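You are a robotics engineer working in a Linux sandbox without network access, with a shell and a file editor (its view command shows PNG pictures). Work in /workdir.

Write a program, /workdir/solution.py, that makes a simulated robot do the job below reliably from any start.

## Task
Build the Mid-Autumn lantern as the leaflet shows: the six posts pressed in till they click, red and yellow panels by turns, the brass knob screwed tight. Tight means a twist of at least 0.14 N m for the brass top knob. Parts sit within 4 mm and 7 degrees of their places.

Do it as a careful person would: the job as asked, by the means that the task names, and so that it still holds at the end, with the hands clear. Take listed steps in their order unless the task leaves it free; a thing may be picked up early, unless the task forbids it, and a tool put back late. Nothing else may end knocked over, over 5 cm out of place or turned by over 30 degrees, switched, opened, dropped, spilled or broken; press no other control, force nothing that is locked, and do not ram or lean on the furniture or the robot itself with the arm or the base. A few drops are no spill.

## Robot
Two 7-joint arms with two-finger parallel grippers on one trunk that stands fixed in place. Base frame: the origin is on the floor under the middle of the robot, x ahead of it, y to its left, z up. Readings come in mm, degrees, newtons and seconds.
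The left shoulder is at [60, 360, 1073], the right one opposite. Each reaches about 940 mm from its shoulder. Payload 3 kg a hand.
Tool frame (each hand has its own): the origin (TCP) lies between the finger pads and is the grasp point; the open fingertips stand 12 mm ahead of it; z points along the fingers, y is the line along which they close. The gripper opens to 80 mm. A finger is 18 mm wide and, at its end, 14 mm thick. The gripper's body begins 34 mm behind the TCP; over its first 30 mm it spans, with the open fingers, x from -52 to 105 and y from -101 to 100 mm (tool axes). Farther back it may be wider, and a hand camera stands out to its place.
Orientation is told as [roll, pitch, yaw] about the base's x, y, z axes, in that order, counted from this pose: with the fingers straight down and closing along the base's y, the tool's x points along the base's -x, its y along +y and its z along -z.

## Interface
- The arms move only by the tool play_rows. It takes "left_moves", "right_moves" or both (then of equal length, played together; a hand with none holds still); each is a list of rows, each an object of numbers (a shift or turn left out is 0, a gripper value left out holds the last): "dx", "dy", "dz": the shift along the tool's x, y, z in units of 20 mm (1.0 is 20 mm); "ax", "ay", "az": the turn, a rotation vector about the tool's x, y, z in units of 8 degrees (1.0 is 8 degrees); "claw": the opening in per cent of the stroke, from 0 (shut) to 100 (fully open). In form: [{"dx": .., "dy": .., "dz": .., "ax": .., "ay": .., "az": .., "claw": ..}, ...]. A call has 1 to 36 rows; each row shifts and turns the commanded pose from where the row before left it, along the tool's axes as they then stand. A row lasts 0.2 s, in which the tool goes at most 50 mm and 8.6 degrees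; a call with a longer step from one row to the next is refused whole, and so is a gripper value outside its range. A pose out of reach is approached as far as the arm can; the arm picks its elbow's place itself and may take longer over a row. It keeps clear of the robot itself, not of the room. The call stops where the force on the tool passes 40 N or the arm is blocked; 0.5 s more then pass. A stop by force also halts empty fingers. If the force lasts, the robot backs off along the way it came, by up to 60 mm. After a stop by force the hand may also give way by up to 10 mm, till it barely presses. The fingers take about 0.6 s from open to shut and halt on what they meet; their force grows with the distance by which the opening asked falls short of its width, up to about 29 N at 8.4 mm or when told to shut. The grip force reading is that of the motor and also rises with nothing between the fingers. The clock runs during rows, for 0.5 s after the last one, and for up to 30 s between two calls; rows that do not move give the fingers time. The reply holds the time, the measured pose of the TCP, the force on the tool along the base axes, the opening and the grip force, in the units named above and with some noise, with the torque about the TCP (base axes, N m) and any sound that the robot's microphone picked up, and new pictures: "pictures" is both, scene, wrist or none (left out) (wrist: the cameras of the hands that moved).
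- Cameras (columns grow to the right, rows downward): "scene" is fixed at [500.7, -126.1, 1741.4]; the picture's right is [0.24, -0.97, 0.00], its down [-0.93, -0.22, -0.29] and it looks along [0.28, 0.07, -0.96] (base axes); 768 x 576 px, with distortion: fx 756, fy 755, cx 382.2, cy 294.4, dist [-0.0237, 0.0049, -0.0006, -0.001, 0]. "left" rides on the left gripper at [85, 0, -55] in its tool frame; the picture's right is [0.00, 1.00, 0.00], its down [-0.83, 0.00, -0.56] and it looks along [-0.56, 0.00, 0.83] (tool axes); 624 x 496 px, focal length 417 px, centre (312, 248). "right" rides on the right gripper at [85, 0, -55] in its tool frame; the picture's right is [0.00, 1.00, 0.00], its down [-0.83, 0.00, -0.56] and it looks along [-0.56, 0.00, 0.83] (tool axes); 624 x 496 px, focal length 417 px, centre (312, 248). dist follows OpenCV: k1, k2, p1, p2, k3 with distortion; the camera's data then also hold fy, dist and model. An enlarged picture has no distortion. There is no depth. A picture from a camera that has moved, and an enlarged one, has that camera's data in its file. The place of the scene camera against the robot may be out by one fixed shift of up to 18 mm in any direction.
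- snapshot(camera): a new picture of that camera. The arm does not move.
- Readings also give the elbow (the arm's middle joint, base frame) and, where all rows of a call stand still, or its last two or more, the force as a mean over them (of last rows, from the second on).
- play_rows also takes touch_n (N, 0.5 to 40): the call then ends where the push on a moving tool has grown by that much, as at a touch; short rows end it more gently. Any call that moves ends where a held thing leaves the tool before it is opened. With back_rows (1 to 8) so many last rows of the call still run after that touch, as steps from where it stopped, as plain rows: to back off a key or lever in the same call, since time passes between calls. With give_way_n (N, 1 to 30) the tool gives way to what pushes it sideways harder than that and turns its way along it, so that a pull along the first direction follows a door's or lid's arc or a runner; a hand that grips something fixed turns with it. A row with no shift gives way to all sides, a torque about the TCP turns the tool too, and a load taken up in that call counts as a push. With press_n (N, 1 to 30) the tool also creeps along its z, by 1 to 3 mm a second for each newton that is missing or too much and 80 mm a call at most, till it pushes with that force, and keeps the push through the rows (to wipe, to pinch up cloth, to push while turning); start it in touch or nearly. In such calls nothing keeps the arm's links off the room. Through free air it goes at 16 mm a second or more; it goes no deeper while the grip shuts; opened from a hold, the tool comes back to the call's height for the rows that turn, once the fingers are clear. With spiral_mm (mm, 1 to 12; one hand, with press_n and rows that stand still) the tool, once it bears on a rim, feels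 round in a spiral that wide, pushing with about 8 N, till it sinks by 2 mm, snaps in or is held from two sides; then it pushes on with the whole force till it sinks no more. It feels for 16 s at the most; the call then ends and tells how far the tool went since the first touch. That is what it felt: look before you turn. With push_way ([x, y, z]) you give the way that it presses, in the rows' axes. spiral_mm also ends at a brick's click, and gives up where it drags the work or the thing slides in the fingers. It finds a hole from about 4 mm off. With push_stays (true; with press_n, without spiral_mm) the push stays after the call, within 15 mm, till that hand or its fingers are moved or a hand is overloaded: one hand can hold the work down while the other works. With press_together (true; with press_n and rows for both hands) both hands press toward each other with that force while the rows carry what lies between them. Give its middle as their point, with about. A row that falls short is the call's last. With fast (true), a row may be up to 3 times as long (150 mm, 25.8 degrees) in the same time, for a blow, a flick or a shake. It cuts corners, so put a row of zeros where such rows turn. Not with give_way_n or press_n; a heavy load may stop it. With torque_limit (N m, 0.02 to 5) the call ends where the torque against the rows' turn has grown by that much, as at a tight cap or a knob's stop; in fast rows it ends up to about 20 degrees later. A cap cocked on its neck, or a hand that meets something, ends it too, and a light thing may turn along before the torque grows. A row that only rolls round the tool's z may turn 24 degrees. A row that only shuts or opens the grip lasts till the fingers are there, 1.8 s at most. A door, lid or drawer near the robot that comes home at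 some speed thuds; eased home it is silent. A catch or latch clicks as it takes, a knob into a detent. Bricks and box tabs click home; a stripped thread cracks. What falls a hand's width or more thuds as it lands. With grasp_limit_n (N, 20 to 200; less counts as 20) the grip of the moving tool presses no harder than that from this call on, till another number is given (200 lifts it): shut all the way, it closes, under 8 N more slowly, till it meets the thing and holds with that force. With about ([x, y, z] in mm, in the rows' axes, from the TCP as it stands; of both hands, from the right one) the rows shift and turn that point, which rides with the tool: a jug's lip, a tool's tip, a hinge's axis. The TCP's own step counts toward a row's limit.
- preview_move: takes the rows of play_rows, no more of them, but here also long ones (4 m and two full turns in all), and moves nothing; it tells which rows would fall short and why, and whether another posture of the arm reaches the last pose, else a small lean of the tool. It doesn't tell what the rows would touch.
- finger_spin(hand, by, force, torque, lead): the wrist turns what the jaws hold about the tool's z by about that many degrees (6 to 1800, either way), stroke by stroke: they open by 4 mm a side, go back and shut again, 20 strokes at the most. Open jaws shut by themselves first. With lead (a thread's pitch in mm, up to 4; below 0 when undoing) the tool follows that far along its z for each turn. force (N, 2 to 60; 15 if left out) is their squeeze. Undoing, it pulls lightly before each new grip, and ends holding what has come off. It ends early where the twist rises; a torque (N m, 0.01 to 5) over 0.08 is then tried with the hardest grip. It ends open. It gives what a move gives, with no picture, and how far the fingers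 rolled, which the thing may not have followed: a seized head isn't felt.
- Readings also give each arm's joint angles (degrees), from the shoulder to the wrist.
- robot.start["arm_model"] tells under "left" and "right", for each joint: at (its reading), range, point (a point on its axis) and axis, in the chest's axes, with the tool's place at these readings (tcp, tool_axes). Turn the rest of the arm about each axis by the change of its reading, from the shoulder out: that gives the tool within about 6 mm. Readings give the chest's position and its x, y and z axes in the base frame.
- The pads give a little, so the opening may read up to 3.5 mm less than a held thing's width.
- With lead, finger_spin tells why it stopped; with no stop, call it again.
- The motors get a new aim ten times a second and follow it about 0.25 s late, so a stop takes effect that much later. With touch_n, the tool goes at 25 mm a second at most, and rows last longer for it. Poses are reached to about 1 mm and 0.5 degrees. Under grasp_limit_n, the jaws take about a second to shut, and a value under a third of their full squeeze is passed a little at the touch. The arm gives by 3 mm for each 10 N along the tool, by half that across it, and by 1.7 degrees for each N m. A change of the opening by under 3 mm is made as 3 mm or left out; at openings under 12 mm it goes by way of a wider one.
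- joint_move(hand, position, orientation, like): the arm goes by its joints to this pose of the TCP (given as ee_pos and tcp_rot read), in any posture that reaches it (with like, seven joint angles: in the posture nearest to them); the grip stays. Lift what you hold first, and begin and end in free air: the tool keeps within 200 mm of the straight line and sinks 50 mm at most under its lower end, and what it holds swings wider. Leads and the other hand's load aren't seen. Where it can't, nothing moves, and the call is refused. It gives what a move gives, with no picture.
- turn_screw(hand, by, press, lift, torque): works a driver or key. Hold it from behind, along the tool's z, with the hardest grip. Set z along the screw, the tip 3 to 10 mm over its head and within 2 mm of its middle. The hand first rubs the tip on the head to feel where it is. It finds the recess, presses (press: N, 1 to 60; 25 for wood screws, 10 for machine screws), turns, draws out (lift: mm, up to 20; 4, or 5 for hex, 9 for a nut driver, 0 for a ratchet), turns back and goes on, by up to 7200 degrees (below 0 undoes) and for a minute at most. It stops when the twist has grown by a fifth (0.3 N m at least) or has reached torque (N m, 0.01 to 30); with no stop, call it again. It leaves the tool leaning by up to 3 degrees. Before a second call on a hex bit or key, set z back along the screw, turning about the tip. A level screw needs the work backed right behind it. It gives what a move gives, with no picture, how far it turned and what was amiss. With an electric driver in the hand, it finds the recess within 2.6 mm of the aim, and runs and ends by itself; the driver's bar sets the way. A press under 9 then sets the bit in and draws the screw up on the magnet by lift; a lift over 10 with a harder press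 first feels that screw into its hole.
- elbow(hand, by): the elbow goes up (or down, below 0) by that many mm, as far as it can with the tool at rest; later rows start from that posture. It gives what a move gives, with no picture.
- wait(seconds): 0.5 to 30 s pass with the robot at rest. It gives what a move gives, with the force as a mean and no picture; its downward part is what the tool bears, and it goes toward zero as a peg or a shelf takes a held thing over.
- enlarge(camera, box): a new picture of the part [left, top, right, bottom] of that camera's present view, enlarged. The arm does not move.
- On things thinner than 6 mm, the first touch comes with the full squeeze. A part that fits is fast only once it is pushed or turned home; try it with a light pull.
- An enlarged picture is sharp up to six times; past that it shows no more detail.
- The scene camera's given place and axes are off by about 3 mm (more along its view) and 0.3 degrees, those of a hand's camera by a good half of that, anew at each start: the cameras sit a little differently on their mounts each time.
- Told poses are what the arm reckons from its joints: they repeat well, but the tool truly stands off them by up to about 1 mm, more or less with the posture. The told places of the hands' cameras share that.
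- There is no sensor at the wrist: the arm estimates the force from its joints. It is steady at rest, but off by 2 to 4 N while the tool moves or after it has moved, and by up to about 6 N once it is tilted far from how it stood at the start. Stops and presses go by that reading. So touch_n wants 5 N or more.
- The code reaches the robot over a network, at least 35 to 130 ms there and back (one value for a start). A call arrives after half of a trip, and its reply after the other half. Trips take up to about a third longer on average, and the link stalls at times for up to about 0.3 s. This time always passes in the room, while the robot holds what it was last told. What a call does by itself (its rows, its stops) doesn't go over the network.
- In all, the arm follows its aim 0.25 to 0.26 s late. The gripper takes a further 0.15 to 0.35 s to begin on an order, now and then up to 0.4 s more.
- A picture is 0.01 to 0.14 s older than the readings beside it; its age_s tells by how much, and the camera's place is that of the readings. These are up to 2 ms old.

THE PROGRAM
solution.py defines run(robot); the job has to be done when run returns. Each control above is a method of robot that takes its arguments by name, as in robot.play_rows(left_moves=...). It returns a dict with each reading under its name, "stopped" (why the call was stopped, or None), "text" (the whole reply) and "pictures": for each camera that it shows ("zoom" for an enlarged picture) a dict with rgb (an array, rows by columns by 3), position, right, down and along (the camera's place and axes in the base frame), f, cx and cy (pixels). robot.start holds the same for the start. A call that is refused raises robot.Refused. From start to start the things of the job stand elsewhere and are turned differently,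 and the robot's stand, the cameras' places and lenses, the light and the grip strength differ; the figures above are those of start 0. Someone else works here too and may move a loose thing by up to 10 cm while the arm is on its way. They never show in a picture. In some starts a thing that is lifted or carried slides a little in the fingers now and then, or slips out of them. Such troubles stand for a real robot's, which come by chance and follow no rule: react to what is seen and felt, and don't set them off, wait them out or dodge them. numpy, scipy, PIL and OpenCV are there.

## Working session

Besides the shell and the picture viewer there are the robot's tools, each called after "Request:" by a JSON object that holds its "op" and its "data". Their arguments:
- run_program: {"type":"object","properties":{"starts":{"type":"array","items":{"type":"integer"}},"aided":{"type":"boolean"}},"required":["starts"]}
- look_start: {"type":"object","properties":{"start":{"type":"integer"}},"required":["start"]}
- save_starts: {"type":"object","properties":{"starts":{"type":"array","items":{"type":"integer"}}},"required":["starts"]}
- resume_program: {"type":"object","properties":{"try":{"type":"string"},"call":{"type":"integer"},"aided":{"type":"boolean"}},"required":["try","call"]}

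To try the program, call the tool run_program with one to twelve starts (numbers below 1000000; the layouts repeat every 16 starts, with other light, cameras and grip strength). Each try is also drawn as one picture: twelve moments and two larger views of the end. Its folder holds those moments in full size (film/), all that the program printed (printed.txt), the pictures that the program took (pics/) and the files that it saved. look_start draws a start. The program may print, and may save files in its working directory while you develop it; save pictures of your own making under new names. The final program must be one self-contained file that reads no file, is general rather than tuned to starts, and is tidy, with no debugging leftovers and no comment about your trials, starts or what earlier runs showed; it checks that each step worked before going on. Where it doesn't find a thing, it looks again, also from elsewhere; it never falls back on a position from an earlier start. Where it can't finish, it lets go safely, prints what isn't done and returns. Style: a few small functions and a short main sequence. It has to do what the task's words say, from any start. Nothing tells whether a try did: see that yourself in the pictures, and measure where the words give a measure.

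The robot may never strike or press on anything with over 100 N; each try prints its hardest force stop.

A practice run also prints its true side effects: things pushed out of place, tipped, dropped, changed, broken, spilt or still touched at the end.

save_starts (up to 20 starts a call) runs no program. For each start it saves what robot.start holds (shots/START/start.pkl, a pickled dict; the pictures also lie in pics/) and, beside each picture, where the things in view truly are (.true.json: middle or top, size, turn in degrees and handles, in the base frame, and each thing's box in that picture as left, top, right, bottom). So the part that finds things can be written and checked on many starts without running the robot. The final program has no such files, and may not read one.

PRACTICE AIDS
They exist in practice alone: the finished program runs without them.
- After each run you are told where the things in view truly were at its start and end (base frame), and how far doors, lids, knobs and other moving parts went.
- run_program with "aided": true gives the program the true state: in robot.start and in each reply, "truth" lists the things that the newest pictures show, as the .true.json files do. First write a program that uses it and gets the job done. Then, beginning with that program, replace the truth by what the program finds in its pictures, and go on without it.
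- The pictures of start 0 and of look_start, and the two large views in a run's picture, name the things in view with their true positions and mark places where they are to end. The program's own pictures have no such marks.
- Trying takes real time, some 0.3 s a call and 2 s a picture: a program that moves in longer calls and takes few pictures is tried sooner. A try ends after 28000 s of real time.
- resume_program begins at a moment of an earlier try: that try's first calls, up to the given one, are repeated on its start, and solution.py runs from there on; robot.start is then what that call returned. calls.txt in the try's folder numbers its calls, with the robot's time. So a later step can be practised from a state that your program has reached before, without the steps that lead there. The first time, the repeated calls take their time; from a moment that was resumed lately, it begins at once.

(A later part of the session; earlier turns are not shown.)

```bash
cd /workdir && cat src/f_carry.py
```

```text
# ---------------------------------------------------------------- picking up and putting down

class Hold(namedtuple("Hold", "x z yaw pitch width spare skew cost", defaults=(0, 0))):
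    """The pose of a hand on a thing, the width between the pads, and how much wider they open."""

    @property
    def matrix(self):
        return place(yaw=self.yaw) @ place(self.x, 0, self.z, roll=self.skew) @ tool((0, 0, 0, 0, self.pitch))


def side_holds(alongs, leans, depths, width, skews=(0,), yaw=0):
    """Holds across a fallen part: so far along it, leaning so to its top, with the fingertips so deep past its axis."""
    return [Hold(way * (polar(1, abs(lean)) @ (12, 9, 0) - depth), along, yaw, way * (90 - lean),
                 width + abs(skew) / 5, 14, skew, abs(skew) / 10 + 3 * (depth < max(depths)))
            for along, lean, depth, skew, way in itertools.product(alongs, leans, depths, skews, (1, -1))]


# Holds on a standing part. A lean lets the hand pass the rod, or reach farther.
HOLDS = {
    "candle": [Hold(0, 79, 0, pitch, 16, 20) for pitch in (45, 55)],
    "drum": [Hold(0, 84, 0, pitch, 15, 20) for pitch in (45, 55)],
    "base": [Hold(0, 190, yaw, pitch, 4.7, 25) for pitch in (20, -20, 35, -35) for yaw in range(0, 360, 20)],
    "post": [Hold(0, 111, 0, pitch, 12, 14) for pitch in (0, 12, -12, 22, -22, 30, -30)],
    "panel": [Hold(9.5, 117.5, 0, 30, 3.2, 8), Hold(12, 117.5, 0, 25, 3.2, 8)],
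    "frame": [Hold(34, 13.5, 0, 0, 6.2, 14)],
    "roof": [Hold(0, 43 + abs(pitch) / 10, 0, pitch, 25, 20) for pitch in (0, 12, -12, 22, -22)],
    "knob": [Hold(0, 16, 0, 0, 21, 16), Hold(0, 22, 0, 0, 21, 16, cost=6)],
}
LEANS = 0, 15, -15, 30, -30, 42, -42
SIDE_HOLDS = {
    "candle": side_holds((34, 54, 74), LEANS, (7, 2.5), 17) + side_holds((7,), LEANS[:5], (8,), 37),
    "drum": side_holds((62,), (0, 20, -20), (5,), 53) + side_holds((52,), (-30,), (5,), 53)
    + side_holds((79,), (0, 20), (8,), 15),
    "knob": side_holds((9.5,), (0, 20, -20, 40, -40), (8.5, 2), 21, (0, 15, -15, 30, -30)),
    "post": side_holds((12, 30, 50, 70, 90, 110), LEANS, (10, 4.5), 12),
    "panel": side_holds((15, 35, 58), LEANS, (8, 2.2), 47, yaw=90) + side_holds((15, 35, 58), LEANS, (-10,), 3.2),
}
# Holds by which a fallen part can be stood on the table, or which leave its top free for the other hand.
RIGHTING = {
    "candle": side_holds((72,), (35, 42), (7, 3), 17)[1::2],
    "drum": [Hold(0, 84, 0, pitch, 15, 14) for pitch in (-45, -55)],
    "knob": side_holds((13.5,), (46,), (9.3,), 21)[1::2],
    "post": [hold for hold in SIDE_HOLDS["post"]
             if hold.z <= min(70, 2.2 * abs(hold.pitch) - (115 if hold.pitch < 0 else 165))],
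    "panel": [hold for hold in SIDE_HOLDS["panel"] if -90 <= hold.pitch <= -50 - hold.z / 1.6],
}
Plan = namedtuple("Plan", "hand hold hang start end")  # hang: how far the thing is below the hand on the way


def ways(hand, hold, name, wheres, cloud):
    """The poses in which the hand has this hold on a thing at these places, with merit and hang; the best first."""
    found, matrix, opening = [], hold.matrix, hold.width + hold.spare
    same = (np.reshape(wheres, (-1, 1, 4, 4)) @ TURNS.get(kind(name), ROUND)).reshape(-1, 4, 4)
    for at in same[((same @ matrix)[:, 2, 2] < -0.44) & (lowest(same @ matrix, opening, FINGERS) > TABLE - 0.5)]:
        pose = hand.pose_of(at @ matrix, hand.mid_yaw(at[:3, 3]))
        hang = 0 if name == "base" else pose[2] - bulk(name, at)[:, 2].min()  # the base is never lifted high
        ease = min(hand.ease(pose), hand.ease(at_height(pose, CLEAR + hang)))
        if ease > 0 and (gap := hand.clearance(pose, opening, cloud)) > 0:
            gaps = [hand.clearance(raised(backed(pose, 32), height), opening, cloud) for height in range(0, 121, 24)]
            merit = min(gap, *gaps, ease / 2, 10) + min(ease, 120) / 100
            if merit > 1.5:
                found.append((merit - abs(pose[4]) / 10 - abs(pose[5]) / 5, hang, pose))
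    return sorted(found, key=lambda way: -way[0])


def plan(bench, name, goals, holds, hands=None):
    """Chooses a hand, its hold, and its poses where the thing is and at one of the goals."""
    make_sure(bench, name)
    cloud, giver, options = bench.obstacles(name), bench.holder(name), []
    near = berth(giver.measured()) if giver else cloud
    for hand, hold in itertools.product(hands or bench.hands, holds[kind(name)]):
        starts = ways(hand, hold, name, [bench.where(name)], near) if hand is not giver else []
        ends = ways(hand, hold, name, goals, cloud) if starts else []
        if ends:
            cost = hold.cost + 1.5 * bench.holds_tried.count(hold) + 1.5 * hand.resting() + 5 * (not hand.mount.any())
            options.append((min(starts[0][0], ends[0][0]) + starts[0][0] / 20 - cost, hand, hold, starts, ends))
    for _, hand, hold, *both in sorted(options, key=lambda option: -option[0])[:12]:
        hang = max(found[0][1] for found in both)
        poses = [next((way[2] for way in found[:4] if unseen or bench.use(hand).reaches(way[2], hang)), None)
                 for found, unseen in zip(both, (False, giver))]  # a giving arm will have left the goal by then
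        if all(pose is not None for pose in poses):
            print("plan", name, hand.side, np.array(hold), [round(f[0][0], 1) for f in both], *poses)
            bench.holds_tried.append(hold)
            return Plan(hand, hold, hang, *poses)
    raise NoWay(f"there is no way to carry the {kind(name)}")


def check_grip(hand, hold):
    if not hold.width * 0.5 - 1.5 < hand.read("gripper_width") < hold.width + 4:
        raise Trouble("it is not between the fingers")


def close_on(bench, name, route):
    """Looks at the thing from above, and grips it. Gives the pose aimed at, and the thing's place in the hand."""
    hand, hold, _, pose, _ = route
    bench.note(name, tool(pose) @ inv(hold.matrix), bench.things[name][0])
    if name != "base" and tilt(bench.where(name)) < 5:  # at the base's rod the hand leans too far to see its foot
        confirm(bench, hand, name)
        pose = hand.pose_of(bench.where(name) @ hold.matrix)
    hand.grip(hold.width + (24 if bench.holder(name) else hold.spare))
    hand.sink(backed(pose, 32))
    if hand.lower(pose, 25) > 2.5:
        raise Trouble("the fingers met something on the way down")
    off = apply(inv(hand.measured()), pose[:3])
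    hand.grip(0)
    print("picked", name, hand.read("gripper_width"), off)
    check_grip(hand, hold)
    return pose, place(off[0], 0, off[2]) @ inv(hold.matrix)


def step_back(hand):
    """Lets go of what the other hand holds, and goes aside."""
    hand.grip(min(hand.read("gripper_width") + 24, 80))
    back = hand.pose_of(hand.aim @ place(z=-60))
    hand.move(back, back + (-40, 120 * hand.sign, 0, 0, 0, 0))
    hand.rest()


def pick(bench, name, route):
    """Takes hold of a thing, on the table or out of the other hand."""
    giver = bench.holder(name)
    bench.use(route.hand).travel(at_height(backed(route.start, 60 if giver else 32), CLEAR + 10))
    try:
        pose, grasp = close_on(bench, name, route)
    except Trouble:
        if not giver:
            bench.lose(name)
        raise
    route.hand.last_pick = route._replace(start=pose), bench.things[name][0]
    bench.things[name] = route.hand.side, grasp
    if giver:
        step_back(giver)


def let_go(bench, name, route, at, carrier=None):
    hand, width = route.hand, route.hand.read("gripper_width")
    hand.grip(width + 3.4, width + route.hold.spare)  # the first gap is too narrow to topple in
    bench.note(name, at, carrier)
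    if carrier is None and kind(name) in LYING:  # it may roll or topple
        bench.unsure.add(name)
    hand.move(backed(hand.pose, 32), at_height(backed(hand.pose, 32), CLEAR + 10))


def set_down(bench, name, route):
    hand, hold, *_, end = route
    check_grip(hand, hold)
    if hand.lower(raised(end, -0.5)) > 15:
        raise Trouble("it met something on the way down")
    let_go(bench, name, route, tool(end) @ inv(hold.matrix))


def fetch(bench, name, route, pose):
    pick(bench, name, route)
    route.hand.move(backed(route.hand.pose, 25), pace=15)
    route.hand.travel(pose, route.hang)
    check_grip(route.hand, route.hold)


def carry(bench, name, route):
    """Takes a thing to another place on the table."""
    fetch(bench, name, route, raised(route.end, 20))
    set_down(bench, name, route)


def free_spots(cloud, room, wish):
    """Places on the table that are so far from all the points and a little apart, the nearest to the wish first."""
    spots = grid(np.arange(TABLE_EDGE + np.clip(room, 70, 95), 850, 10), np.arange(-500, 450, 10), TABLE)
    between = (spots[:, 1] > cloud[:, 1].min()) & (spots[:, 1] < cloud[:, 1].max())
    spots = spots[between & (KDTree(cloud[:, :2]).query(spots[:, :2])[0] > room)]
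    chosen = []
    for spot in spots[np.argsort(norm((spots[:, :2] - wish) * (4, 1), axis=1))]:
        if all(norm(spot - other) > 25 + 2 * len(chosen) for other in chosen):
            chosen.append(spot)
    if not chosen:
        raise NoWay("there is no free place")
    return chosen
```

```bash
cd /workdir && cat src/g_lantern.py; ls; ls tries 2>/dev/null | tail -20
```

```text
# ---------------------------------------------------------------- the steps of the leaflet

# name: heights above its seat at which it first meets the lantern and at which it is let go,
# and how far short of that it may stop
ENTRIES = {"candle": (187, 25, 3), "drum": (167, 5, 3), "post": (12, 0, 6), "panel": (12, -0.7, 5),
           "frame": (67, 0, 3), "roof": (54, 0, 4), "knob": (12, 6.4, 8)}
NUDGES = (0, 0), (0, 0), (0.9, 0), (-0.9, 0), (0, 0.7), (0, -0.7)
TIGHT = 0.15  # N m


def steer(bench, hand, name, goal, entry):
    """Brings the held thing just over its entry, steering by the measured pose. Gives the pose for the goal."""
    grasp = bench.things[name][1]
    pose = hand.pose_of(goal @ inv(grasp))
    pose[:3] += (goal - tool(pose) @ grasp)[:3, 3]
    hand.move(np.r_[pose[:2], hand.pose[2], pose[3:]])
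    for height in (18, 12, 7, 2.5):
        if hand.lower(raised(pose, entry + height), 25 if height == 18 else 3) > 3:
            break
        error = (goal - bench.where(name))[:2, 3]
        pose[:2] += error * (1 if height == 18 else 0.7)
    return pose


def seat_part(bench, name, route, carrier, seat, finish):
    """Lines the held thing up with its seat by eye and lowers it there by feel."""
    hand, hold, *_, end = route
    entry, release, slack = ENTRIES[kind(name)]
    hand.heard, over = "", raised(end, entry - release + 30)
    high = at_height(over, 890 + hold.z)
    hand.sink(high)
    for nudge in NUDGES:
        check_grip(hand, hold)
        confirm(bench, hand, name, 0.6)
        if hold.pitch < 0:  # the camera looks too far ahead to see the seat from so high
            hand.sink(over)
        confirm(bench, hand, carrier)
        pose = raised(steer(bench, hand, name, bench.where(carrier) @ seat @ place(*nudge), entry), release)
        pose[2] = max(pose[2], end[2] - 1.5)  # a part may sink in the fingers, but it does not rise
        short = hand.lower(raised(pose, max(entry - 8 - release, 0)), 3)
        if short < 2:
            short = hand.lower(pose, 5 if entry < 100 else 12)
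        else:
            short = hand.measured()[2, 3] - pose[2]
        print("   short", short, hand.read("wrist_force"))
        if short < slack and finish(hand, pose):
            return
        hand.move(high)
    raise Trouble("it does not go into its place")


def put_on(bench, name, seat, carrier, finish):
    """Takes a part and sets it at its seat on the carrier. Gives the hand that did it."""
    release = ENTRIES[kind(name)][1]
    hand, hold, hang, _, end = route = route_to(bench, name, bench.where(carrier) @ seat @ place(z=release))
    seat = inv(bench.where(carrier)) @ tool(raised(end, -release)) @ inv(hold.matrix)
    fetch(bench, name, route, at_height(end, CLEAR + hang))
    seat_part(bench, name, route, carrier, seat, finish)
    let_go(bench, name, route, bench.where(carrier) @ seat, carrier)
    return hand


def check_again(bench, name):
    """Looks from elsewhere if a part sits on the lantern."""
    for hand in look_round(bench, bench.where(name)[:3, 3]):
        if (measure(bench, hand, name) or 0) > SEEN + 0.1:
            return hand
    bench.lose(name)
    raise Trouble("it has not stayed in its place")


def install(bench, name, seat, finish=lambda hand, pose: True):
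    """Puts a part on the base, and looks if it has stayed there."""
    if bench.things[name][0] == "base":
        check_again(bench, name)
    else:
        hand = put_on(bench, name, seat, "base", finish)
        measure(bench, hand, "base")
        confirm(bench, hand, name)


def press_home(hand, _):
    """Presses harder and harder till the post clicks."""
    depth = 0
    while "snap" not in hand.heard and depth < 32 and hand.read("wrist_force")[2] < 31:
        step = 4 if depth else 8
        hand.push(step)
        depth += step
    print("   pressed", depth, hand.read("wrist_force"), hand.heard)
    hand.relax()
    if "snap" not in hand.heard:
        raise Trouble("it did not click")
    return True


def start_thread(hand, pose):
    """Pushes the knob over the rod's tip, turns it back, and then forward into the thread."""
    hand.push(4)
    short = hand.measured()[2, 3] - pose[2]
    hand.relax()
    print("   over the tip", short)
    if short < 2.5:
        hand.spin(hand.pose[3] - hand.mid_yaw(hand.pose[:3]) - 120)
        hand.push(2)
        hand.spin(240)
        hand.relax()
    return short < 2.5


def stroke(hand, start, sweep):
    """Turns the knob, in the end pressing on it so that the lantern stays. Gives the twist (N m) reached."""
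    hand.spin(hand.pose[3] - hand.mid_yaw(hand.pose[:3]) - start)
    if hand.grip(0) < 17:
        raise Trouble("the knob is not between the fingers")
    hand.spin(sweep)
    hand.push(5)
    hand.spin(48)
    twist = hand.read("wrist_torque")[2]
    hand.grip(36)
    twist -= hand.read("wrist_torque")[2]
    hand.push(-5)
    print("   stroke", start, sweep, round(twist, 2), hand.read("ee_pos"), hand.heard)
    return twist


def screw_tight(bench, hand):
    """Runs the knob down by long strokes; short ones, gripping it from three sides by turns, make it tight."""
    top = apply(bench.where("rod"), (0, 0, 209))
    pose = np.r_[top, hand.mid_yaw(top) + wrap(hand.pose[3] - hand.mid_yaw(top)), 0, 0]
    hand.travel(at_height(pose, CLEAR + 20))
    hand.grip(36)
    if hand.lower(pose, 25) > 3:
        raise Trouble("the fingers met something on the way down")
    twists = np.zeros(6)  # the last ones; a single reading is too rough to go by
    for count in range(45):
        loose = twists[-3:].max() < 0.08
        twists = np.r_[twists[1:], stroke(hand, 120, 192) if loose else stroke(hand, 80 * (count % 3) - 60, 0)]
        if (twists >= TIGHT).sum() >= 2 and min(twists[:3].mean(), twists[3:].mean()) > TIGHT / 2:
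            return
    raise Trouble("the knob does not get tight")


def fit_knob(bench):
    if bench.things["knob"][0] == "rod":
        hand = check_again(bench, "knob")
    else:
        hand = put_on(bench, "knob", place(z=192), "rod", start_thread)
    screw_tight(bench, hand)
dev
pics
runs
shots
solution.py
src
start0
tmp
```

```bash
cd /workdir && cat src/d_hand.py src/e_bench.py
```

```text
# ---------------------------------------------------------------- the hands

CLEAR = 945.0  # nothing in the workplace is as tall as this
CAMERA = place(85, 0, -55, pitch=-34.2) @ place(yaw=90)  # in the tool frame
FINGERS, BODY = slice(6), slice(6, None)  # among the hand's boxes


def hand_boxes(opening):
    """The hand as boxes (low corner, high corner) in the tool frame."""
    gap = opening / 2
    fingers = [((-9, gap, -7), (9, gap + 14, 12)), ((-10, gap + 1, -20), (10, gap + 20, -7)),
               ((-11, gap + 1, -34), (11, gap + 26, -20))]
    mirrored = [((a[0], -b[1], a[2]), (b[0], -a[1], b[2])) for a, b in fingers]
    return np.array(fingers + mirrored + [
        ((-20, -101, -107), (20, 101, -34)), ((-52, -15, -88), (-20, 15, -45)),
        ((72, -15, -80), (100, 15, -46)), ((20, -15, -92), (90, 15, -70)),
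        ((-44, -44, -260), (44, 44, -107))], float)


def lowest(at, opening, parts):
    """The height of the lowest point of these parts of the hand, for one place of the tool or many."""
    heights = hand_boxes(opening)[parts] * at[..., None, None, 2, :3]
    return at[..., 2, 3] + heights.min(-2).sum(-1).min(-1)


def berth(at):
    """Points all over the room that one hand leaves to the other."""
    return apply(at, np.vstack([box(low - 8, high + 8, 14) for low, high in hand_boxes(50)]))


class Hand:
    def __init__(self, robot, side):
        self.robot, self.side, self.state = robot, side, robot.start
        self.sign = 1 if side == "left" else -1
        self.shoulder = np.array([60.0, 360.0 * self.sign, 1073.0])
        self.white, self.mount, self.heard, self.last_pick = None, np.zeros(6), "", None
        self.resync()

    def read(self, name):
        return self.state[f"{self.side}_{name}"]

    def measured(self):
        return tool([*self.read("ee_pos"), *self.read("tcp_rot")[::-1]])

    def mid_yaw(self, point):
        """The yaw at which the last joint is in the middle of its range."""
        return heading(point - self.shoulder) - 45 * self.sign

    def pose_of(self, matrix, near=None):
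        """The pose with the yaw nearest to the given, or else the present one."""
        near = self.pose[3] if near is None else near
        roll, pitch, yaw = Rotation.from_matrix(matrix[:3, :3] * (-1, 1, -1)).as_euler("xyz", degrees=True)
        return np.r_[matrix[:3, 3], near + wrap(yaw - near), pitch, roll]

    def ease(self, pose):
        """Roughly how far (mm) a pose lies within the arm's reach."""
        axis = tool(pose)[:3, 2]
        wrist = pose[:3] - 207 * axis - self.shoulder
        along = wrist @ axis
        stretch = np.hypot(along, norm(wrist - along * axis) - 88)
        twist = abs(pose[3] - self.mid_yaw(pose[:3])) - 1.3 * min(abs(pose[4]), 30)
        bend = 1.1 * np.degrees(np.arcsin(axis[:2] @ unit(wrist[:2]))) - 0.1 * norm(wrist[:2]) - 0.12 * wrist[2]
        return min(705 - stretch, 3 * (150 - twist), 3 * (13 - bend))

    def clearance(self, pose, opening, cloud):
        """The least distance from the hand and its wrist to the points, and from its body to the table."""
        boxes, frame = hand_boxes(opening), inv(tool(pose))
        local = apply(frame, cloud)
        wrist = local - np.r_[88 * unit(apply(frame, self.shoulder)[:2]), -207]
        wrist_gaps = np.maximum(norm(wrist[:, :2], axis=1) - 115, abs(wrist[:, 2]) - 52)
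        local = local[(abs(local[:, :2]) < 115).all(1) & (local[:, 2] < 25), None]
        outside = np.maximum(boxes[:, 0] - local, local - boxes[:, 1])
        gaps = norm(np.maximum(outside, 0), axis=2) + np.minimum(outside.max(2), 0)
        return min(gaps.min(initial=99), wrist_gaps.min(), lowest(tool(pose), opening, BODY) - TABLE)

    def rows(self, poses, pace, turn=7):
        rows, aim, last = [], self.aim, self.pose
        for goal in poses:
            change = np.subtract(goal, last)
            count = np.ceil(max(norm(change[:3]) / pace, norm(change[3:]) / turn))
            for pose in np.linspace(last, goal, int(count) + 1)[1:]:
                step, aim = inv(aim) @ tool(pose), tool(pose)
                values = np.r_[step[:3, 3] / 20, Rotation.from_matrix(step[:3, :3]).as_rotvec(degrees=True) / 8]
                rows.append(dict(zip(("dx", "dy", "dz", "ax", "ay", "az"), values.tolist())))
            last = goal
        return rows

    def reaches(self, pose, hang):
        reply = self.robot.preview_move(**{self.side + "_moves": self.rows(self.route(pose, hang), 150, 30) + [{}]})
        return "fall short" not in reply["text"]

    def play(self, rows, **options):
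        for first in range(0, len(rows), 36):
            self.state = self.robot.play_rows(**{self.side + "_moves": rows[first:first + 36]}, **options)
            self.heard += str(self.state.get("heard", ""))
            if self.state["stopped"]:
                break
        return self.state["stopped"]

    def resync(self):
        """Takes the measured pose as the aim; the joints tell which whole turn its yaw is in."""
        *_, fifth, sixth, last = self.read("joint angles")
        self.aim = self.measured()
        self.pose = self.pose_of(self.aim, self.mid_yaw(self.aim[:3, 3])
                                 + self.sign * (last + 45 + fifth * np.cos(np.radians(sixth))))

    def slide(self, *poses, pace=40, **options):
        """Moves through the poses in straight lines. Gives the reason if it was stopped."""
        start, goal = self.pose, np.array(poses[-1], float)
        stopped = self.play(self.rows(poses, pace) + [{}] * 2, **options)
        if stopped:
            way = goal[:3] - start[:3]
            share = (self.measured()[:3, 3] - start[:3]) @ way / max(way @ way, 1e-6)
            goal = start + (goal - start) * np.clip(share, 0, 1)
        self.pose, self.aim = goal, tool(goal)
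        off = inv(self.aim) @ self.measured() - np.eye(4)
        if norm(off[:, 3]) > 2.0 or abs(off[:3, :3]).max() > 0.011:
            self.resync()
        return stopped

    def push(self, depth):
        """Aims so much lower, whether or not the tool can follow."""
        goal = raised(self.pose, -depth)
        if self.play(self.rows([goal], 3) + [{}] * 2):
            self.resync()
            raise Trouble(f"the {self.side} hand pushed too hard")
        self.pose, self.aim = goal, tool(goal)

    def relax(self):
        self.push(self.pose[2] - self.measured()[2, 3])

    def spin(self, angle):
        """Turns the upright tool about its own axis, clockwise from above."""
        count = int(np.ceil(abs(angle) / 24))
        if count and self.play([{"az": angle / count / 8}] * count + [{}] * 2):
            self.resync()
            raise Trouble(f"the {self.side} hand was stopped while turning")
        self.aim = self.aim @ place(yaw=angle)
        self.pose = self.pose_of(self.aim, self.pose[3] - angle)

    def lower(self, pose, pace=5):
        """Goes down to the pose by feel; a touch counts if it comes twice. Gives how far short it stopped."""
        for _ in range(2):
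            if not self.slide(pose, pace=pace, touch_n=6):
                break
        return self.measured()[2, 3] - pose[2]

    def move(self, *poses, **options):
        """Moves through free air, and makes sure that the last pose is reached."""
        for path in (poses, poses[-1:], poses[-1:]):
            stopped = self.slide(*path, **options)
            gap = norm(self.pose - poses[-1])
            if stopped or gap > 10:
                raise Trouble(f"the {self.side} arm did not get there: {stopped or 'out of reach'}")
            if gap == 0:
                break

    def route(self, pose, hang):
        """The way over the top of everything; a long turn is made upright and well within reach."""
        start, end = at_height(self.pose, CLEAR + hang), at_height(pose, CLEAR + hang)
        swing = abs(end[3] - start[3]) > 70 and max(norm(start[4:]), norm(end[4:])) > 20
        eases = [self.ease(between) for between in np.linspace(start, end, 9)]
        if not swing and min(eases) >= min(eases[0], eases[-1], 10) - 1:
            return start, end, pose
        return start, self.relaxed(start), self.relaxed(end), end, pose

    def relaxed(self, pose):
        out, middle = pose[:2] - self.shoulder[:2], self.mid_yaw(pose[:3])
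        nearer = pose[:2] + unit(out) * min(0, 700 - norm(out))
        return np.r_[nearer, pose[2], np.clip(pose[3], middle - 135, middle + 135), 0, 0]

    def travel(self, pose, hang=10):
        *high, pose = self.route(np.array(pose, float), hang)
        self.move(*high)
        self.sink(pose)

    def sink(self, pose):
        """Goes down among the things, slowly enough to stop at a touch."""
        if norm(pose - self.pose) > 0:
            self.move(pose, pace=25, touch_n=12)

    def resting(self):
        return self.pose[1] * self.sign > 440 and self.pose[0] < 490

    def contortion(self):
        """How far the upper arm has twisted about itself."""
        return abs(self.read("joint angles")[2])

    def rest(self):
        """Goes aside, and straightens the arm out if it has wound itself up."""
        pose = [480, 450 * self.sign, 1080, 0, 0, 0]
        self.travel(pose)
        if self.contortion() > 20:
            self.state = self.robot.joint_move(hand=self.side, position=pose[:3], orientation=[0, 0, 0],
                                               like=[0, -20, 0, 140, 0, 60, 0])
            self.resync()

    def fingers(self):
        boxes = hand_boxes(self.read("gripper_width"))[FINGERS]
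        return apply(self.measured(), np.vstack([box(low, high, 4.6) for low, high in boxes]))

    def grip(self, *openings):
        self.play([row for opening in openings for row in ({"claw": opening / 0.8}, {}, {})])
        return self.read("gripper_width")

    def snapshot(self):
        picture = self.robot.snapshot(camera=self.side)["pictures"][self.side]
        if self.white is None:
            self.white = table_colour(picture)
        self.lens = picture["f"], np.array([picture["cx"], picture["cy"]]), np.array(picture["rgb"].shape[1::-1])
        return View(picture, self.white, self.mount)

    def close_up(self, points, margin=12):
        """An enlarged picture that holds the points."""
        f, centre, size = self.lens
        local = apply(inv(self.measured() @ CAMERA), points)
        pixels = centre + f * local[:, :2] / local[:, 2:]
        half = max((np.ptp(pixels, axis=0) / 2 + margin * f / local[:, 2].mean()) / size) * size
        half = np.clip(half, size / 12, size / 2)
        middle = np.clip((pixels.min(0) + pixels.max(0)) / 2, half, size - half)
        box = np.r_[middle - half, middle + half].round().astype(int).tolist()
        return View(self.robot.enlarge(camera=self.side, box=box)["pictures"]["zoom"], self.white, self.mount)


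def at_height(pose, least):
    """The pose raised to the least height, and so that the hand's body passes over everything."""
    return raised(pose, max(0, least - pose[2], CLEAR - 8 - lowest(tool(pose), 0, BODY)))


def raised(pose, by):
    return pose + np.array([0, 0, by, 0, 0, 0])


def backed(pose, by):
    """The pose moved upward in the plane between the fingers."""
    across = tool(pose)[:3, 1]
    return pose + np.r_[by * unit((0, 0, 1) - across[2] * across), 0, 0, 0]


def watching(point, distance, yaw, pitch):
    """The pose from which the hand's camera looks straight at a point."""
    return np.r_[point - apply(tool([0, 0, 0, yaw, pitch]) @ CAMERA, (0, 0, distance)), yaw, pitch, 0]


# ---------------------------------------------------------------- the workplace

WHOLE_TABLE, WORKPLACE = ((530, 925), (-700, 700)), ((545, 870), (-540, 500))
ON_TABLE = 5, 5, 0, 0, 0, 3  # how far a thing may be off, along and about its x, y, z
IN_HAND = {"candle": (1.5, 1, 1.5, 0.5, 1, 0.5), "drum": (1.5, 1, 1.5, 0, 0, 0), "post": (1.5, 1, 3, 0.5, 3, 0.5),
           "panel": (1.5, 1, 3, 0.5, 5, 0.5), "frame": (1.5, 1, 2, 0.5, 4, 0.5), "roof": (1.5, 1, 2, 0.5, 1, 0.5),
           "knob": (1.5, 1, 3, 0, 0, 0)}
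SLIPS = {"post": [(7, 0), (14, 0), (21, 0)], "panel": [(5, -3), (10, -6)], "knob": [(6, 0)]}  # slide and swing
SEEN = 0.3  # a thing is there if this share of its edges agrees
# or, where it may lie any way round, if its shape matches so well
FOUND = dict(post=0.55, candle=0.57, knob=0.58, drum=0.6, roof=0.6, base=0.6, frame=0.62, panel=0.66)


class Bench:
    """The hands, and each thing with its place on what carries it: the table, a hand or another thing."""

    def __init__(self, robot):
        self.left, self.right = self.hands = Hand(robot, "left"), Hand(robot, "right")
        self.things, self.unsure, self.lost, self.fence = {}, {"knob"}, set(), NOWHERE
        self.surveys, self.holds_tried, self.upset = 0, [], False

    def origin(self, carrier):
        if carrier is None:
            return np.eye(4)
        return getattr(self, carrier).measured() if carrier in ("left", "right") else self.where(carrier)

    def where(self, name):
        carrier, at = self.things[name]
        return self.origin(carrier) @ at

    def note(self, name, at, carrier=None):
        self.things[name] = carrier, inv(self.origin(carrier)) @ at

    def lose(self, name):
        self.note(name, self.where(name))
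        self.lost.add(name)

    def holder(self, name):
        return next((hand for hand in self.hands if self.things[name][0] == hand.side), None)

    def carried_by(self, carrier):
        return [name for name in self.things if self.things[name][0] == carrier]

    def cloud(self, *without):
        """Points all over the things, but for the lost and the named ones and what they carry."""
        names = [name for name, (carrier, _) in self.things.items() if not {name, carrier} & {*without, *self.lost}]
        return np.vstack([NOWHERE] + [bulk(name, self.where(name)) for name in names])

    def obstacles(self, *without):
        return np.vstack([self.cloud(*without), self.fence])

    def other(self, hand):
        return self.left if hand is self.right else self.right

    def use(self, hand):
        """Gets the other hand out of the way, and this one into a good posture."""
        other = self.other(hand)
        if not other.resting() and not self.carried_by(other.side):
            other.rest()
        if hand.contortion() > 65 and not self.carried_by(hand.side):
            hand.rest()
        return hand

    def overview(self, hand, y):
        self.use(hand).travel([600, y, 1085, 0, 10, 0])
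        hand.grip(80)
        return hand.snapshot()

    def survey(self):
        """Pictures of the whole workplace, from other points each time."""
        aside = (0, 35, -35)[self.surveys % 3]
        self.surveys += 1
        return [self.overview(hand, y + aside) for hand, y in
                ((self.right, -330), (self.right, -90), (self.left, 50), (self.left, 290))]


def unhidden(model, at, eye, cloud):
    """The edges that no point of the cloud hides from the eye."""
    sight, cloud = apply(at, model[:, :3]) - eye, cloud - eye
    along = unit(sight) @ cloud.T
    hides = ((cloud ** 2).sum(1) - along ** 2 < 10) & (along < norm(sight, axis=1)[:, None] - 8)
    return model[~hides.any(1)]


def best_fit(view, model, guesses, cloud, in_hand):
    """Fits what can be seen of a model, from one guess after another. Gives its place and the share that agrees."""
    width = np.ptp(model[:, 0])
    reach, play, window = (5, in_hand, 3) if in_hand else (14, ON_TABLE, 0.8 + width / 70)
    best, agree = guesses[0], None
    for guess in guesses:
        seen = unhidden(model, guess, view.eye, cloud)
        seen = seen[outline(view, seen, guess)[2] > 0]
        if len(seen) > 13 + width / 9 and (agree or 0) < 0.8:
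            found, share = fit([view], seen, shifted(view, seen, guess, reach), play, window)
            if agree is None or share > agree + 0.06:
                best, agree = found, share
    return best, agree


def measure(bench, hand, name):
    """Fits a thing in a close-up from where the hand stands, and notes its place if the fit is good.

    Gives the share of its edges that agree, or None if too few of them can be seen from there.
    """
    carrier, at = bench.things[name][0], bench.where(name)
    held = carrier == hand.side
    model = EDGES.get("held " * held + kind(name), EDGES[kind(name)])
    view = hand.close_up(apply(at, model[:, :3]), 15 + model[:, 6].max())
    others = [bulk(other, bench.where(other)) for other in bench.things.keys() - bench.lost - {name}]
    pivot = place(*apply(inv(at), hand.measured()[:3, 3]) * held)
    guesses = [at @ pivot @ place(z=-slide, pitch=swing) for slide, swing in [(0, 0)] + SLIPS.get(kind(name), []) * held]
    found, agree = best_fit(view, turned(model, inv(pivot)), guesses, np.vstack([hand.fingers(), *others]),
                            IN_HAND[kind(name)] if held else None)
    found = found @ inv(pivot)
    print("   measured", name, agree and round(agree, 2), (inv(at) @ found)[:3, 3])
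    if agree and agree > 0.7 and "rack" in str(carrier):  # a rack is light, and creeps as it is emptied
        bench.note(carrier, place(*(found - at)[:2, 3]) @ bench.where(carrier))
    if agree and agree > (0.6 if held else 0.4):
        bench.note(name, found, carrier)
    return agree


def confirm(bench, hand, name, least=SEEN):
    agree = measure(bench, hand, name)
    if agree is not None and agree < least:
        raise Trouble(f"the {kind(name)} is not where it should be")


def find(bench, views, name, area):
    at, score = search(views, name, area, taken=bench.cloud())
    print(name, at[:2, 3], score)
    if score < 0.7:
        raise Trouble(f"the {name} is not to be seen")
    bench.note(name, at)


def fence(cloud, middle):
    """Points that keep the hands off the leaflet behind the parts, and off what stands to either side of them."""
    back = cloud[:, 0].max() + 12
    sides = min(cloud[:, 1].min() - 30, middle - 430), max(cloud[:, 1].max() + 30, middle + 450)
    return np.vstack([grid(back, np.arange(*sides, 12), np.arange(TABLE, 1000, 12)),
                      grid(np.arange(TABLE_EDGE, back, 12), sides, TABLE - 10),
                      grid(np.arange(TABLE_EDGE + 190, back, 12), sides, np.arange(TABLE, TABLE + 90, 12))])


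def find_all(bench):
    views, bench.things = bench.survey(), {}
    find(bench, views, "base", WORKPLACE)
    bench.things["rod"] = "base", place()
    middle = bench.where("base")[1, 3]
    zone = WORKPLACE[0], (middle - 430, middle + 480)  # other work goes on to either side
    for name in ("frame", "roof", "post rack", "panel rack", "drum", "candle"):
        find(bench, views, name, zone)
    bench.note("knob", max((search([view], "knob", zone) for view in views), key=lambda found: found[1])[0])
    faces = [apply(bench.where("panel rack"), grid(range(-14, 15, 4), y, range(100, 118, 4))) for y in PANEL_SEATS]
    redness = [np.nanmean([view.colour("red", face) for view in views]) for face in faces]
    for i, seat in enumerate(np.argsort(redness)[::-1]):  # panels 0 to 2 are the red ones
        bench.things[f"panel {i}"] = "panel rack", place(0, PANEL_SEATS[seat], 12)
        bench.things[f"post {i}"] = "post rack", place(0, POST_SEATS[i], 12)
    bench.fence = fence(bench.cloud(), middle)


def fit_mount(views, name, at, mount):
    """Fits a thing and the camera's mounting together, beginning with the shift that makes the views agree."""
    rough = [search([view], name, around(at[:3, 3], 25), heading(at[:, 0]))[0] for view in views]
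    at = place(*np.mean(rough, 0)[:3, 3], heading(rough[0][:, 0]))
    mount[:2] += np.mean([view.axes[:2] @ (at - seen)[:3, 3] for view, seen in zip(views, rough)], 0)
    return fit(views, EDGES[name], at, (3, 3, 0.5, 0, 0, 3), 4, mount)


def calibrate(bench, hand, name):
    """Finds how the camera sits on the hand, from pictures of a thing taken all round."""
    at, views, mount = bench.where(name), [], hand.mount.copy()
    outward = heading(at[:3, 3] - bench.use(hand).shoulder)
    for (turn, pitch, distance), aside in itertools.product(((10, 0, 380), (-160, 30, 360)), (125, -125)):
        yaw = outward + turn * hand.sign
        hand.travel(watching(at[:3, 3] + polar(aside, yaw + 90), distance, yaw, pitch))
        views.append(hand.close_up(apply(at, ring(85, 15))))
    at, agree = fit_mount(views, name, at, mount)
    print(hand.side, "mount", mount.round(2), agree, at[:3, 3].round(2), heading(at[:, 0]))
    if agree < 0.62:
        bench.lose(name)
        raise Trouble(f"the {name} is not where it should be")
    hand.mount = mount
    bench.note(name, at)


def around(point, reach):
    return [(max(c - reach, low), min(c + reach, high)) for c, (low, high) in zip(point, WHOLE_TABLE)]


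def look_round(bench, point):
    """Brings the handier camera to four places over a point, and gives its hand at each."""
    tours = []
    for hand, turn, pitch in itertools.product(bench.hands, range(-135, 136, 45), (20, 34, 45)):
        middle = watching(point, 340, hand.mid_yaw(point) + turn, pitch)
        too_far = max(berth(tool(middle))[:, 0].max() + 130 - bench.fence[:, 0].max(), 0)
        middle[0] -= too_far
        poses = [middle + np.r_[aside, 0, 0, 0] for aside in ring(105, 0, 4, middle[3] + 45)]
        merit = min(*map(hand.ease, poses), 60) - abs(pitch - 34) - too_far / 4 + 30 * hand.mount.any()
        tours.append((merit, hand, poses))
    _, hand, poses = max(tours, key=lambda tour: tour[0])
    bench.use(hand)
    for pose in poses:
        if hand.reaches(pose, 10):
            hand.travel(at_height(pose, CLEAR + 10))
            hand.grip(80)
            yield hand


def locate(bench, name, guess):
    """Looks closely how a loose thing stands or lies near the guessed place. Tells if it is there."""
    points = bulk(name, guess)
    views = [hand.close_up(points, 30) for hand in look_round(bench, points.mean(0))]
    at, score = hunt(views, name, guess, 50, bench.cloud(name))
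    print("   located", name, round(score, 2), bulk(name, at).mean(0), "tilt", round(tilt(at)), "heading", round(heading(at[:, 2])))
    if found := score > FOUND[kind(name)]:
        bench.note(name, at)
        bench.lost.discard(name)
        bench.unsure.discard(name)
    return found


def make_sure(bench, name):
    """Looks at a thing whose place is only roughly known."""
    if name in bench.lost:
        raise NoWay(f"the {kind(name)} cannot be found")
    if name in bench.unsure and not locate(bench, name, bench.where(name)):
        bench.lose(name)
        raise Trouble(f"the {kind(name)} is not where it was")
```

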